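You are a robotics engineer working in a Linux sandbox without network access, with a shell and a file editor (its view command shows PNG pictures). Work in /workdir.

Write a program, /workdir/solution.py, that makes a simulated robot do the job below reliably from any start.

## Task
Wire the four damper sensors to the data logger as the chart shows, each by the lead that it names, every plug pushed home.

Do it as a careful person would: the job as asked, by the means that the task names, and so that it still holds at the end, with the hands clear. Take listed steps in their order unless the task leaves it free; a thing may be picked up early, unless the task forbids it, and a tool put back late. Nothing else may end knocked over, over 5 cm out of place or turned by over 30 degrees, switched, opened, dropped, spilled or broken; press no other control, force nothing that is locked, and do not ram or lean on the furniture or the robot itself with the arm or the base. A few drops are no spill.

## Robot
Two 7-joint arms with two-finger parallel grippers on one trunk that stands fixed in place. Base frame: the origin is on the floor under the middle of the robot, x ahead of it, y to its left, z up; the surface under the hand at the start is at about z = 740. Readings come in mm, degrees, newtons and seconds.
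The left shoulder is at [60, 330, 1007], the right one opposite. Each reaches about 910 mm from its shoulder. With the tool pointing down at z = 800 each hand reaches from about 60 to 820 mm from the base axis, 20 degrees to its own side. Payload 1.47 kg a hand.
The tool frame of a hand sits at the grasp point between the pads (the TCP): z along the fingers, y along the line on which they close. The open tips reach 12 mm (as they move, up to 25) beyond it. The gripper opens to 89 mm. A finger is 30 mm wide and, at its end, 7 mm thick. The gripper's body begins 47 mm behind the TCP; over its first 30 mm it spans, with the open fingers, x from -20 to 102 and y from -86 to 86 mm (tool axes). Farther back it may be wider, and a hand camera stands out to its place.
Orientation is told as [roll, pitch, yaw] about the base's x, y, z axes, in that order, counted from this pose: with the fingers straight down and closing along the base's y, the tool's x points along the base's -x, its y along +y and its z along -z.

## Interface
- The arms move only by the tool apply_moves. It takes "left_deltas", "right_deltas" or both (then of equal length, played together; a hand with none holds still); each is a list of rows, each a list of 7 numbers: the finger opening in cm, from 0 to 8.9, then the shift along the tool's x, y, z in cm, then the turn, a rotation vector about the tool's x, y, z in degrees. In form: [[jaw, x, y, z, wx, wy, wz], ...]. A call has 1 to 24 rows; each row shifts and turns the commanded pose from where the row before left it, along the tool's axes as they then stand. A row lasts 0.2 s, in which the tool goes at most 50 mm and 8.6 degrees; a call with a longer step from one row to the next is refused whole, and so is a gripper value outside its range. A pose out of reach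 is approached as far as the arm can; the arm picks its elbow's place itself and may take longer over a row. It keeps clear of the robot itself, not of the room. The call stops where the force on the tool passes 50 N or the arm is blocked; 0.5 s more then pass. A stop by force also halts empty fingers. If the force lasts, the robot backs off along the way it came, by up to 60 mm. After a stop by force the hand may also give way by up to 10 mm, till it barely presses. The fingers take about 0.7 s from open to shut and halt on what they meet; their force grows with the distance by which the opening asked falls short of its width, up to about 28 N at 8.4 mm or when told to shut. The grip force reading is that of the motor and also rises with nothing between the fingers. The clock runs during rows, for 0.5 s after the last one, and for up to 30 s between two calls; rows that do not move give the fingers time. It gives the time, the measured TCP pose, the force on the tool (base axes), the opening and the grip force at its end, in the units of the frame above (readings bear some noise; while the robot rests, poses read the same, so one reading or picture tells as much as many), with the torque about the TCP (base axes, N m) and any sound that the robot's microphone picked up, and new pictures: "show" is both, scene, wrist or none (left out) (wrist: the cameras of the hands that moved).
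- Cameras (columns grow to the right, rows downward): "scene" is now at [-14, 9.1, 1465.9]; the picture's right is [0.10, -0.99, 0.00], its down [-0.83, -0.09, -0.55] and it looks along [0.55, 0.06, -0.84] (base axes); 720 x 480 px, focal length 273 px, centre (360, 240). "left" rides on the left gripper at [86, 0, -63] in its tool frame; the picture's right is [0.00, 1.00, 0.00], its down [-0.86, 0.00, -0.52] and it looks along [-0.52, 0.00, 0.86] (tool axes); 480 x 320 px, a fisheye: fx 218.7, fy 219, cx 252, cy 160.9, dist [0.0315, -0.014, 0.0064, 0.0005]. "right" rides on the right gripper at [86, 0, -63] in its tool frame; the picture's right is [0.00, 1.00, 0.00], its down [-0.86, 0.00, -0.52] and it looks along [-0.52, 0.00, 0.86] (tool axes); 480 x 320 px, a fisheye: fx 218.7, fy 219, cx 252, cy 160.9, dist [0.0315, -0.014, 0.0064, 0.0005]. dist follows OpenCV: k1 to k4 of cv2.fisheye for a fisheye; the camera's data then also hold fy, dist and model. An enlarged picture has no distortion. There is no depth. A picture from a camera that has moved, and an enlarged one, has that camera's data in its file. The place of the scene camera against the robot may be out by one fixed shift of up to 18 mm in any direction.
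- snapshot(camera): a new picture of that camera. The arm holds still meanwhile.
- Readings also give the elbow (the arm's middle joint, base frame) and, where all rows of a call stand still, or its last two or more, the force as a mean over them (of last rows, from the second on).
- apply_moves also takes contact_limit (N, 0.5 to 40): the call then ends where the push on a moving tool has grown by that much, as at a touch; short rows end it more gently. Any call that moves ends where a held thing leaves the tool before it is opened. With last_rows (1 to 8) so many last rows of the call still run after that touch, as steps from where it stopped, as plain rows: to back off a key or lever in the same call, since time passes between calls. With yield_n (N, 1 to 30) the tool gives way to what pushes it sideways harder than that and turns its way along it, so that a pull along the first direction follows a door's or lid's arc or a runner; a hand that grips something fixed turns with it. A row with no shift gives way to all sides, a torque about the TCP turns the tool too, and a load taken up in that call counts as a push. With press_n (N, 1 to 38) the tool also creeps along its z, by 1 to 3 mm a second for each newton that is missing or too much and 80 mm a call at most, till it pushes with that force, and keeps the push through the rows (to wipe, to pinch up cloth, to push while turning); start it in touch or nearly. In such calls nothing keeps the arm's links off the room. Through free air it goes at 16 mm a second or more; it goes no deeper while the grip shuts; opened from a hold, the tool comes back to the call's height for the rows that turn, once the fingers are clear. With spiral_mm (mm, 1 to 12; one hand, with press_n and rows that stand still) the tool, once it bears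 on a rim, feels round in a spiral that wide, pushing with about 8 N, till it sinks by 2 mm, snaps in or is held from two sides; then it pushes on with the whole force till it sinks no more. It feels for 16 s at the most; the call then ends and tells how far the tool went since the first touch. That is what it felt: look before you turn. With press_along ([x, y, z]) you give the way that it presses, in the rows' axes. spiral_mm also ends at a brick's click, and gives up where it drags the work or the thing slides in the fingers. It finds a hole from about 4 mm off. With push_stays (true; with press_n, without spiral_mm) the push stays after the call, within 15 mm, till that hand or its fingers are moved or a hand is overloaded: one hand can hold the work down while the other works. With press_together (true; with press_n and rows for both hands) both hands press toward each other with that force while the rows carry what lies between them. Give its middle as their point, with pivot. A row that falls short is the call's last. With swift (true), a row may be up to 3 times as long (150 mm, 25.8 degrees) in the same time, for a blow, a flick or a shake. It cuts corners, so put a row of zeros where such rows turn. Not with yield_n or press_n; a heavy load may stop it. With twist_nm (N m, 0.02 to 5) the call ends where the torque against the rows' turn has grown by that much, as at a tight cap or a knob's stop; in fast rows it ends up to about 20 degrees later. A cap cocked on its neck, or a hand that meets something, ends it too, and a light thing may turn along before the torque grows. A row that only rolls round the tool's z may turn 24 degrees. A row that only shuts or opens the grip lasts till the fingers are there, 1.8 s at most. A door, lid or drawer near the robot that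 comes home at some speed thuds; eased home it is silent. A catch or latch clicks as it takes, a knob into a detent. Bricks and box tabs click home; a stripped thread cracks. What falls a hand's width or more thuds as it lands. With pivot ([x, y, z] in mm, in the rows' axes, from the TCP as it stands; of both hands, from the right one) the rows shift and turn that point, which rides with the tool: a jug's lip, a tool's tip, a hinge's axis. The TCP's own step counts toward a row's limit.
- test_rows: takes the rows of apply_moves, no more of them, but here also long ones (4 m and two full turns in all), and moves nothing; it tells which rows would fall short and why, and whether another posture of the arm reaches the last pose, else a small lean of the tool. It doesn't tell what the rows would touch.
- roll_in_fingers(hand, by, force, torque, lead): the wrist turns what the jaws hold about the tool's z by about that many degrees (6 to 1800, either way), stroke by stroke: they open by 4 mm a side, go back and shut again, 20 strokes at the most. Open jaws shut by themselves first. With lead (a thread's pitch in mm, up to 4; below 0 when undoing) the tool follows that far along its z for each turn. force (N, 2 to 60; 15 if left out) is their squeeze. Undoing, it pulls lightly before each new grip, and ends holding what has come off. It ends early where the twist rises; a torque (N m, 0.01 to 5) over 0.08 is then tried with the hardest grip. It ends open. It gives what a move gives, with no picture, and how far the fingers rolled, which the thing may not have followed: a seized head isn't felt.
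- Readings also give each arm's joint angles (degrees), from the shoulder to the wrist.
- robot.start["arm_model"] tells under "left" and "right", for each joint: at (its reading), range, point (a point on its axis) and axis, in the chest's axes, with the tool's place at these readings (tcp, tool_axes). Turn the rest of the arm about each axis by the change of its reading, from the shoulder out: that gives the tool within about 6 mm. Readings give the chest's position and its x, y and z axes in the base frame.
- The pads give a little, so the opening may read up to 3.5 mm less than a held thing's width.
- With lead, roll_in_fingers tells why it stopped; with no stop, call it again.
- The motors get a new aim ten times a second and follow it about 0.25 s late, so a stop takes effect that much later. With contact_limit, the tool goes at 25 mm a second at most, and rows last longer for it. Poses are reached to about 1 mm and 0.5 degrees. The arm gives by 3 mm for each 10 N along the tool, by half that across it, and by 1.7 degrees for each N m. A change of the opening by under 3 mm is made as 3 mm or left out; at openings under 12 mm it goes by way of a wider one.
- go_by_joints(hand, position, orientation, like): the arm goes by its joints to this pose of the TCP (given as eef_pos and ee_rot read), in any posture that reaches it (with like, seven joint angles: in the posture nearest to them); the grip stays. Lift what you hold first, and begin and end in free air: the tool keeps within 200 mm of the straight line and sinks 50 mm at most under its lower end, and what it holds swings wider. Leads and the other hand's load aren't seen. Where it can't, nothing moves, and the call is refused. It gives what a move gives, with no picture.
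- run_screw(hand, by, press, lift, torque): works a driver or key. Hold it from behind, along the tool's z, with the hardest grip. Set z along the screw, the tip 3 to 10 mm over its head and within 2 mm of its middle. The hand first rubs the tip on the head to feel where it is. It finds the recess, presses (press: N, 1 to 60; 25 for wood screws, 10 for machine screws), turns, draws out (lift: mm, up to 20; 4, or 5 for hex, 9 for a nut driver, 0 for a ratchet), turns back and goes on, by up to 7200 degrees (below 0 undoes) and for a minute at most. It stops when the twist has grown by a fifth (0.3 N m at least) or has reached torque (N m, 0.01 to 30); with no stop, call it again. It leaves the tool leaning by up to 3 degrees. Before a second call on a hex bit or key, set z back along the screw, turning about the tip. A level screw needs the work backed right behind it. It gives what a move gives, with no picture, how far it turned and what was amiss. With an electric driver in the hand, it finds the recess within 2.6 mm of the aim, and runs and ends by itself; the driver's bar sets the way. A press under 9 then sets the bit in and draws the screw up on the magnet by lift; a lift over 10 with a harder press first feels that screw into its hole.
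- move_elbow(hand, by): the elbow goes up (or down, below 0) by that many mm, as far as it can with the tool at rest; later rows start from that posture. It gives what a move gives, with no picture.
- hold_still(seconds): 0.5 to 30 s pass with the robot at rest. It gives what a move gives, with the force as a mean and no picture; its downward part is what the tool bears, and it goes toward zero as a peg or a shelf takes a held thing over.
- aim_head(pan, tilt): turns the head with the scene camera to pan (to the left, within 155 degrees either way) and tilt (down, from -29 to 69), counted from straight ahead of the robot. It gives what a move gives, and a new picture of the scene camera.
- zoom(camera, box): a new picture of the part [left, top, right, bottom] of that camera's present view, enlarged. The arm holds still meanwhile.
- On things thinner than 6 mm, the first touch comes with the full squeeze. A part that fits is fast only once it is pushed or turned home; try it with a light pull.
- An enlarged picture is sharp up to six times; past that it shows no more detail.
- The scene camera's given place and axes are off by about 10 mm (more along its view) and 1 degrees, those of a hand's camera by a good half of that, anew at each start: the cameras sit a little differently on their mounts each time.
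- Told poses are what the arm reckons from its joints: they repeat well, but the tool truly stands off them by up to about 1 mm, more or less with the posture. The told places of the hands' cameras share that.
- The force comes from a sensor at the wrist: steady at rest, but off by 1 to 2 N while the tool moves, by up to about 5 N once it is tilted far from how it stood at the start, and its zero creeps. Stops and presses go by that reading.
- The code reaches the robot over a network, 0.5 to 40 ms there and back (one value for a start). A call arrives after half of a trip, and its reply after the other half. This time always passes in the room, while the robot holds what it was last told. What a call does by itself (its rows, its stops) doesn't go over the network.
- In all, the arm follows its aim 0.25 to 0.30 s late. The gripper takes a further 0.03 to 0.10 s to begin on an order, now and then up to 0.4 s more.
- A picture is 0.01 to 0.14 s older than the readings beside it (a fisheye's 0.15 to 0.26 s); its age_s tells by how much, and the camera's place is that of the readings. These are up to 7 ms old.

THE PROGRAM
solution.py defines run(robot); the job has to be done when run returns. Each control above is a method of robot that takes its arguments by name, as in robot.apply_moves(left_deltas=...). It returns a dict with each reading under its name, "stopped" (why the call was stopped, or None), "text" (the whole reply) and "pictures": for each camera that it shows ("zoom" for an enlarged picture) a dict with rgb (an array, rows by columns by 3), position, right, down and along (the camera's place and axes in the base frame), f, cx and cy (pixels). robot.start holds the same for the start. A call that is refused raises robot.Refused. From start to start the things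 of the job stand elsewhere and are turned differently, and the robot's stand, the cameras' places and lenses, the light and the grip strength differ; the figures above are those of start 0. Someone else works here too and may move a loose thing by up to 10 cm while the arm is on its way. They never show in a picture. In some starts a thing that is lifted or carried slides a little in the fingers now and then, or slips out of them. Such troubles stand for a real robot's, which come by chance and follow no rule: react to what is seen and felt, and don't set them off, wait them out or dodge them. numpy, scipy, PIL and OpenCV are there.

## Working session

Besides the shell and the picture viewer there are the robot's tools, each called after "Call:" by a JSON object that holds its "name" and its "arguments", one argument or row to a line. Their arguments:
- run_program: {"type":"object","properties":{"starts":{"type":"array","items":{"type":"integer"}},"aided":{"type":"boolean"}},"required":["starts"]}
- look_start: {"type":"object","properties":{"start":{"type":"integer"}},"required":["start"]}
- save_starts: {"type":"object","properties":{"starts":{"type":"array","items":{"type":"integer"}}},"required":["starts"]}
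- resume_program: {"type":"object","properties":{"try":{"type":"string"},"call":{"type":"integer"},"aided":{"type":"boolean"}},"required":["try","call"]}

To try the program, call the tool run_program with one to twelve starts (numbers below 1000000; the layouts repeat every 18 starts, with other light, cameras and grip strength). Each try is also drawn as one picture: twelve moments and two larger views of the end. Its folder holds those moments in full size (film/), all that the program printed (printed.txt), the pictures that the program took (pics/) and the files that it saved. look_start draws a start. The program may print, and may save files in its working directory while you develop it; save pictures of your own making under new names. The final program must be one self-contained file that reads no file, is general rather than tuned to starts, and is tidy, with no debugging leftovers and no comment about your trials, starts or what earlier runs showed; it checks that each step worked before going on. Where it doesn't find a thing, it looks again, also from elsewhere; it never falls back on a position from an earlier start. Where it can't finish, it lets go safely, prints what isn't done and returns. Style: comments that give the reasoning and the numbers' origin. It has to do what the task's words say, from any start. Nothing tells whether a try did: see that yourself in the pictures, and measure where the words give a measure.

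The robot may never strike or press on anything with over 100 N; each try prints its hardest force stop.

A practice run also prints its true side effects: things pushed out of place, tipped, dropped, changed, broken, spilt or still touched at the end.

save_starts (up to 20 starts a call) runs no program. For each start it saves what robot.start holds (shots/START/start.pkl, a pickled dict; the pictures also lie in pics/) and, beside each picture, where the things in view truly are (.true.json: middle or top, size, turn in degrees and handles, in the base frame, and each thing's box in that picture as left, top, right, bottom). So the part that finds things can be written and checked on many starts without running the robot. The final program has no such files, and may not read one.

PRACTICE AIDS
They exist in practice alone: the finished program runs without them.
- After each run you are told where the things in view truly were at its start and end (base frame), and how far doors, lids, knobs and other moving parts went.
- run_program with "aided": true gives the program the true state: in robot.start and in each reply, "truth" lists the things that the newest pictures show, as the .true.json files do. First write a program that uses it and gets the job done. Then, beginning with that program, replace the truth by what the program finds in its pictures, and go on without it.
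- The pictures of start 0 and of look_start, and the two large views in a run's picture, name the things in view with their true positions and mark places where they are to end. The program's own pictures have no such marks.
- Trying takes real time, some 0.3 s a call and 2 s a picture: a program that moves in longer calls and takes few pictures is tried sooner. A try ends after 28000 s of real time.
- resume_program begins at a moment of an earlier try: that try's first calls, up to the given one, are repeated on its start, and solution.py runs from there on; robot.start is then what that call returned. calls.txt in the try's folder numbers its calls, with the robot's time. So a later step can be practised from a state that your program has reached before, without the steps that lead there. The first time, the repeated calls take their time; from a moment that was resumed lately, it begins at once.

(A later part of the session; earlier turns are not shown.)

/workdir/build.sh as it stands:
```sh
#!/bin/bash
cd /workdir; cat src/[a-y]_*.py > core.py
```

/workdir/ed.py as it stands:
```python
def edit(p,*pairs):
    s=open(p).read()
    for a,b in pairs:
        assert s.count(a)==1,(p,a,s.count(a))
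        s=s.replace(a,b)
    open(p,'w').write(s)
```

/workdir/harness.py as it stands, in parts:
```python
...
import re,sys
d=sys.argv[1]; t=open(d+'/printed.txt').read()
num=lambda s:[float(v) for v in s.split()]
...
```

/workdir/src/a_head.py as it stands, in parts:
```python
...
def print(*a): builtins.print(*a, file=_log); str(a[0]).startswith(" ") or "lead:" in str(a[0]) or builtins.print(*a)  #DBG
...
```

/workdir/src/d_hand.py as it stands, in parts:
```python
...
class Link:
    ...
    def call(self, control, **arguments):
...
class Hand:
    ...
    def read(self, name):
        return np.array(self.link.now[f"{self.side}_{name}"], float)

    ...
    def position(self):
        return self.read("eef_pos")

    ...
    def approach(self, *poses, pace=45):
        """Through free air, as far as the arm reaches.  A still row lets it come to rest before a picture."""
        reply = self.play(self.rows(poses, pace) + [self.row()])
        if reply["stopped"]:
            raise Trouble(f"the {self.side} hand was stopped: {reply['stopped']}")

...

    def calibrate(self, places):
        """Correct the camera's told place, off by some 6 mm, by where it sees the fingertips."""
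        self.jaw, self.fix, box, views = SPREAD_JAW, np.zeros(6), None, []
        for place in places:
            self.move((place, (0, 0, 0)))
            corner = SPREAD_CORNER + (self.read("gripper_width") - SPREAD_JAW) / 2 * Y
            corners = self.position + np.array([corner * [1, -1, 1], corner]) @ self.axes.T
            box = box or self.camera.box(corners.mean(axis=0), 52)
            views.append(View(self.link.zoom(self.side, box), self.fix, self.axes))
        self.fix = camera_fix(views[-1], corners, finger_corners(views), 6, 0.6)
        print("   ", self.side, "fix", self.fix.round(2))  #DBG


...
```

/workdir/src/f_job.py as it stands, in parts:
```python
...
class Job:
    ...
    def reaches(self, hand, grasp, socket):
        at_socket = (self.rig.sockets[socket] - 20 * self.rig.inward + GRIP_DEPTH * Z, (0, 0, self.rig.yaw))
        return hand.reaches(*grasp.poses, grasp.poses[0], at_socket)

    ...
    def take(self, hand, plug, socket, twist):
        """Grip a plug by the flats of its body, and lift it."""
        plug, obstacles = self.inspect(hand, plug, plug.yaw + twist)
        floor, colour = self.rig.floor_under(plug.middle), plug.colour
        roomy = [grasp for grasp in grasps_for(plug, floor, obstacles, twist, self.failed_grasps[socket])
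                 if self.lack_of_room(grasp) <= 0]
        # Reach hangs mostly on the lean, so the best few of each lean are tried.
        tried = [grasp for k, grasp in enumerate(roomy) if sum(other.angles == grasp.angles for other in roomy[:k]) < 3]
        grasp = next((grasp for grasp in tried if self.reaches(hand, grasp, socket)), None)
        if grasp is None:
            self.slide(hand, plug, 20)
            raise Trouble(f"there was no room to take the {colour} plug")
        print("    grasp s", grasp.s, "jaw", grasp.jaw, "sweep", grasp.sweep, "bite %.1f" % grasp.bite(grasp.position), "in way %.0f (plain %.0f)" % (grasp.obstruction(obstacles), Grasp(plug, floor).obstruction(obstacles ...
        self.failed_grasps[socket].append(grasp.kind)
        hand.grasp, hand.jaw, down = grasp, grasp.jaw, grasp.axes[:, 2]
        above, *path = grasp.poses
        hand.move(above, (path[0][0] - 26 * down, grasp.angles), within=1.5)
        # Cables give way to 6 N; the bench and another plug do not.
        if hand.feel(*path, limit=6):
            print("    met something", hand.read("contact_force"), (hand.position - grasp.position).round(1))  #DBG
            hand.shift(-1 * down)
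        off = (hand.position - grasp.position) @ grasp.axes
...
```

```bash
cd /workdir && python - <<'E'
from ed import edit
edit('src/d_hand.py',
('''    def calibrate(self, places):''','''    def turn_shoulder(self):
        """Take up the same pose with the shoulder's first joint half a turn on, where it has room the other way.

        With the elbow right over the shoulder, the hand hardly moves meanwhile.
        """
        pose = self.position, self.angles
        self.approach((pose[0] + 100 * Z, pose[1]))
        self.link.call("move_elbow", hand=self.side, by=200)
        joints = self.read("joint angles") * [1, -1, 1, 1, 1, 1, 1]
        joints[[0, 2]] -= 180 * np.sign(joints[[0, 2]])
        self.link.call("go_by_joints", hand=self.side, position=self.position.tolist(),
                       orientation=self.read("ee_rot").tolist(), like=joints.tolist())
        print("      shoulder turned", joints, self.read("joint angles"), self.link.now["text"][:80])  #DBG
        self.approach(pose)

    def calibrate(self, places):'''))
edit('src/f_job.py',
('''        grasp = next((grasp for grasp in tried if self.reaches(hand, grasp, socket)), None)
        if grasp is None:
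''','''        grasp = next((grasp for grasp in tried if self.reaches(hand, grasp, socket)), None)
        if tried and grasp is None:         # the shoulder may come to its end on the way across to a far socket
            hand.turn_shoulder()
            grasp = next((grasp for grasp in tried if self.reaches(hand, grasp, socket)), None)
        if grasp is None:
'''))
E
./build.sh; sed -i 's#/printed.txt#/log.txt#' harness.py; grep -n "" runs/022_start58/calls.txt | sed -n '117,123p'; python harness.py runs/022_start58 "[5]" "[5]" '
    steps = [0]; nxt = job.next_step
    def limited():
        steps[0] += 1
        return nxt() if steps[0] < 3 else None
    job.next_step = limited
'
```

```text
117:117 147.0 s apply_moves
118:118 147.0 s zoom
119:119 150.1 s apply_moves
120:120 150.1 s zoom
121:121 150.2 s zoom
122:122 151.4 s test_rows
123:123 153.5 s apply_moves
```

Call:
{"name": "resume_program", "arguments": {
  "try": "runs/022_start58",
  "call": 119,
  "aided": true
}}

```text
start 58: the program ran to its end; ended at 235 s after 80 calls; force stops 0; side effects: none; picture: runs/024_start58/film.png
truly, at the start (base frame, mm): yellow lead middle [533.0, -78.0, 744.0]; yellow plug middle [488.0, 186.0, 747.0], turned -54.0 degrees; yellow plug middle [583.0, -341.0, 747.0], turned -81.0 degrees; blue lead middle [543.0, -83.0, 743.0]; blue plug middle [582.0, 182.0, 748.0], turned -98.0 degrees; blue plug middle [527.0, -350.0, 747.0], turned -93.0 degrees; green lead middle [575.0, 94.0, 743.0]; green plug middle [583.0, 362.0, 747.0], turned -100.0 degrees; green plug middle [560.0, -174.0, 747.0], turned -103.0 degrees; red lead middle [525.0, 13.0, 743.0]; red plug middle [520.0, 277.0, 747.0], turned -80.0 degrees; red plug middle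 [511.0, -252.0, 747.0], turned -96.0 degrees
truly, at the end (base frame, mm): yellow lead middle [432.0, 128.0, 752.0]; yellow plug middle [496.0, 306.0, 747.0], turned -67.0 degrees; yellow plug middle [593.0, 81.0, 785.0], turned 93.0 degrees; blue lead middle [508.0, 16.0, 757.0]; blue plug middle [522.0, 170.0, 748.0], turned -73.0 degrees; blue plug middle [593.0, -42.0, 785.0], turned 57.0 degrees; green lead middle [551.0, 94.0, 743.0]; green plug middle [542.0, 362.0, 747.0], turned -98.0 degrees; green plug middle [535.0, -173.0, 747.0], turned -85.0 degrees; red lead middle [513.0, -33.0, 754.0]; red plug middle [593.0, 19.0, 785.0], turned 39.0 degrees; red plug middle [507.0, -250.0, 747.0], turned -161.0 degrees
home [3, 4, 5]
```

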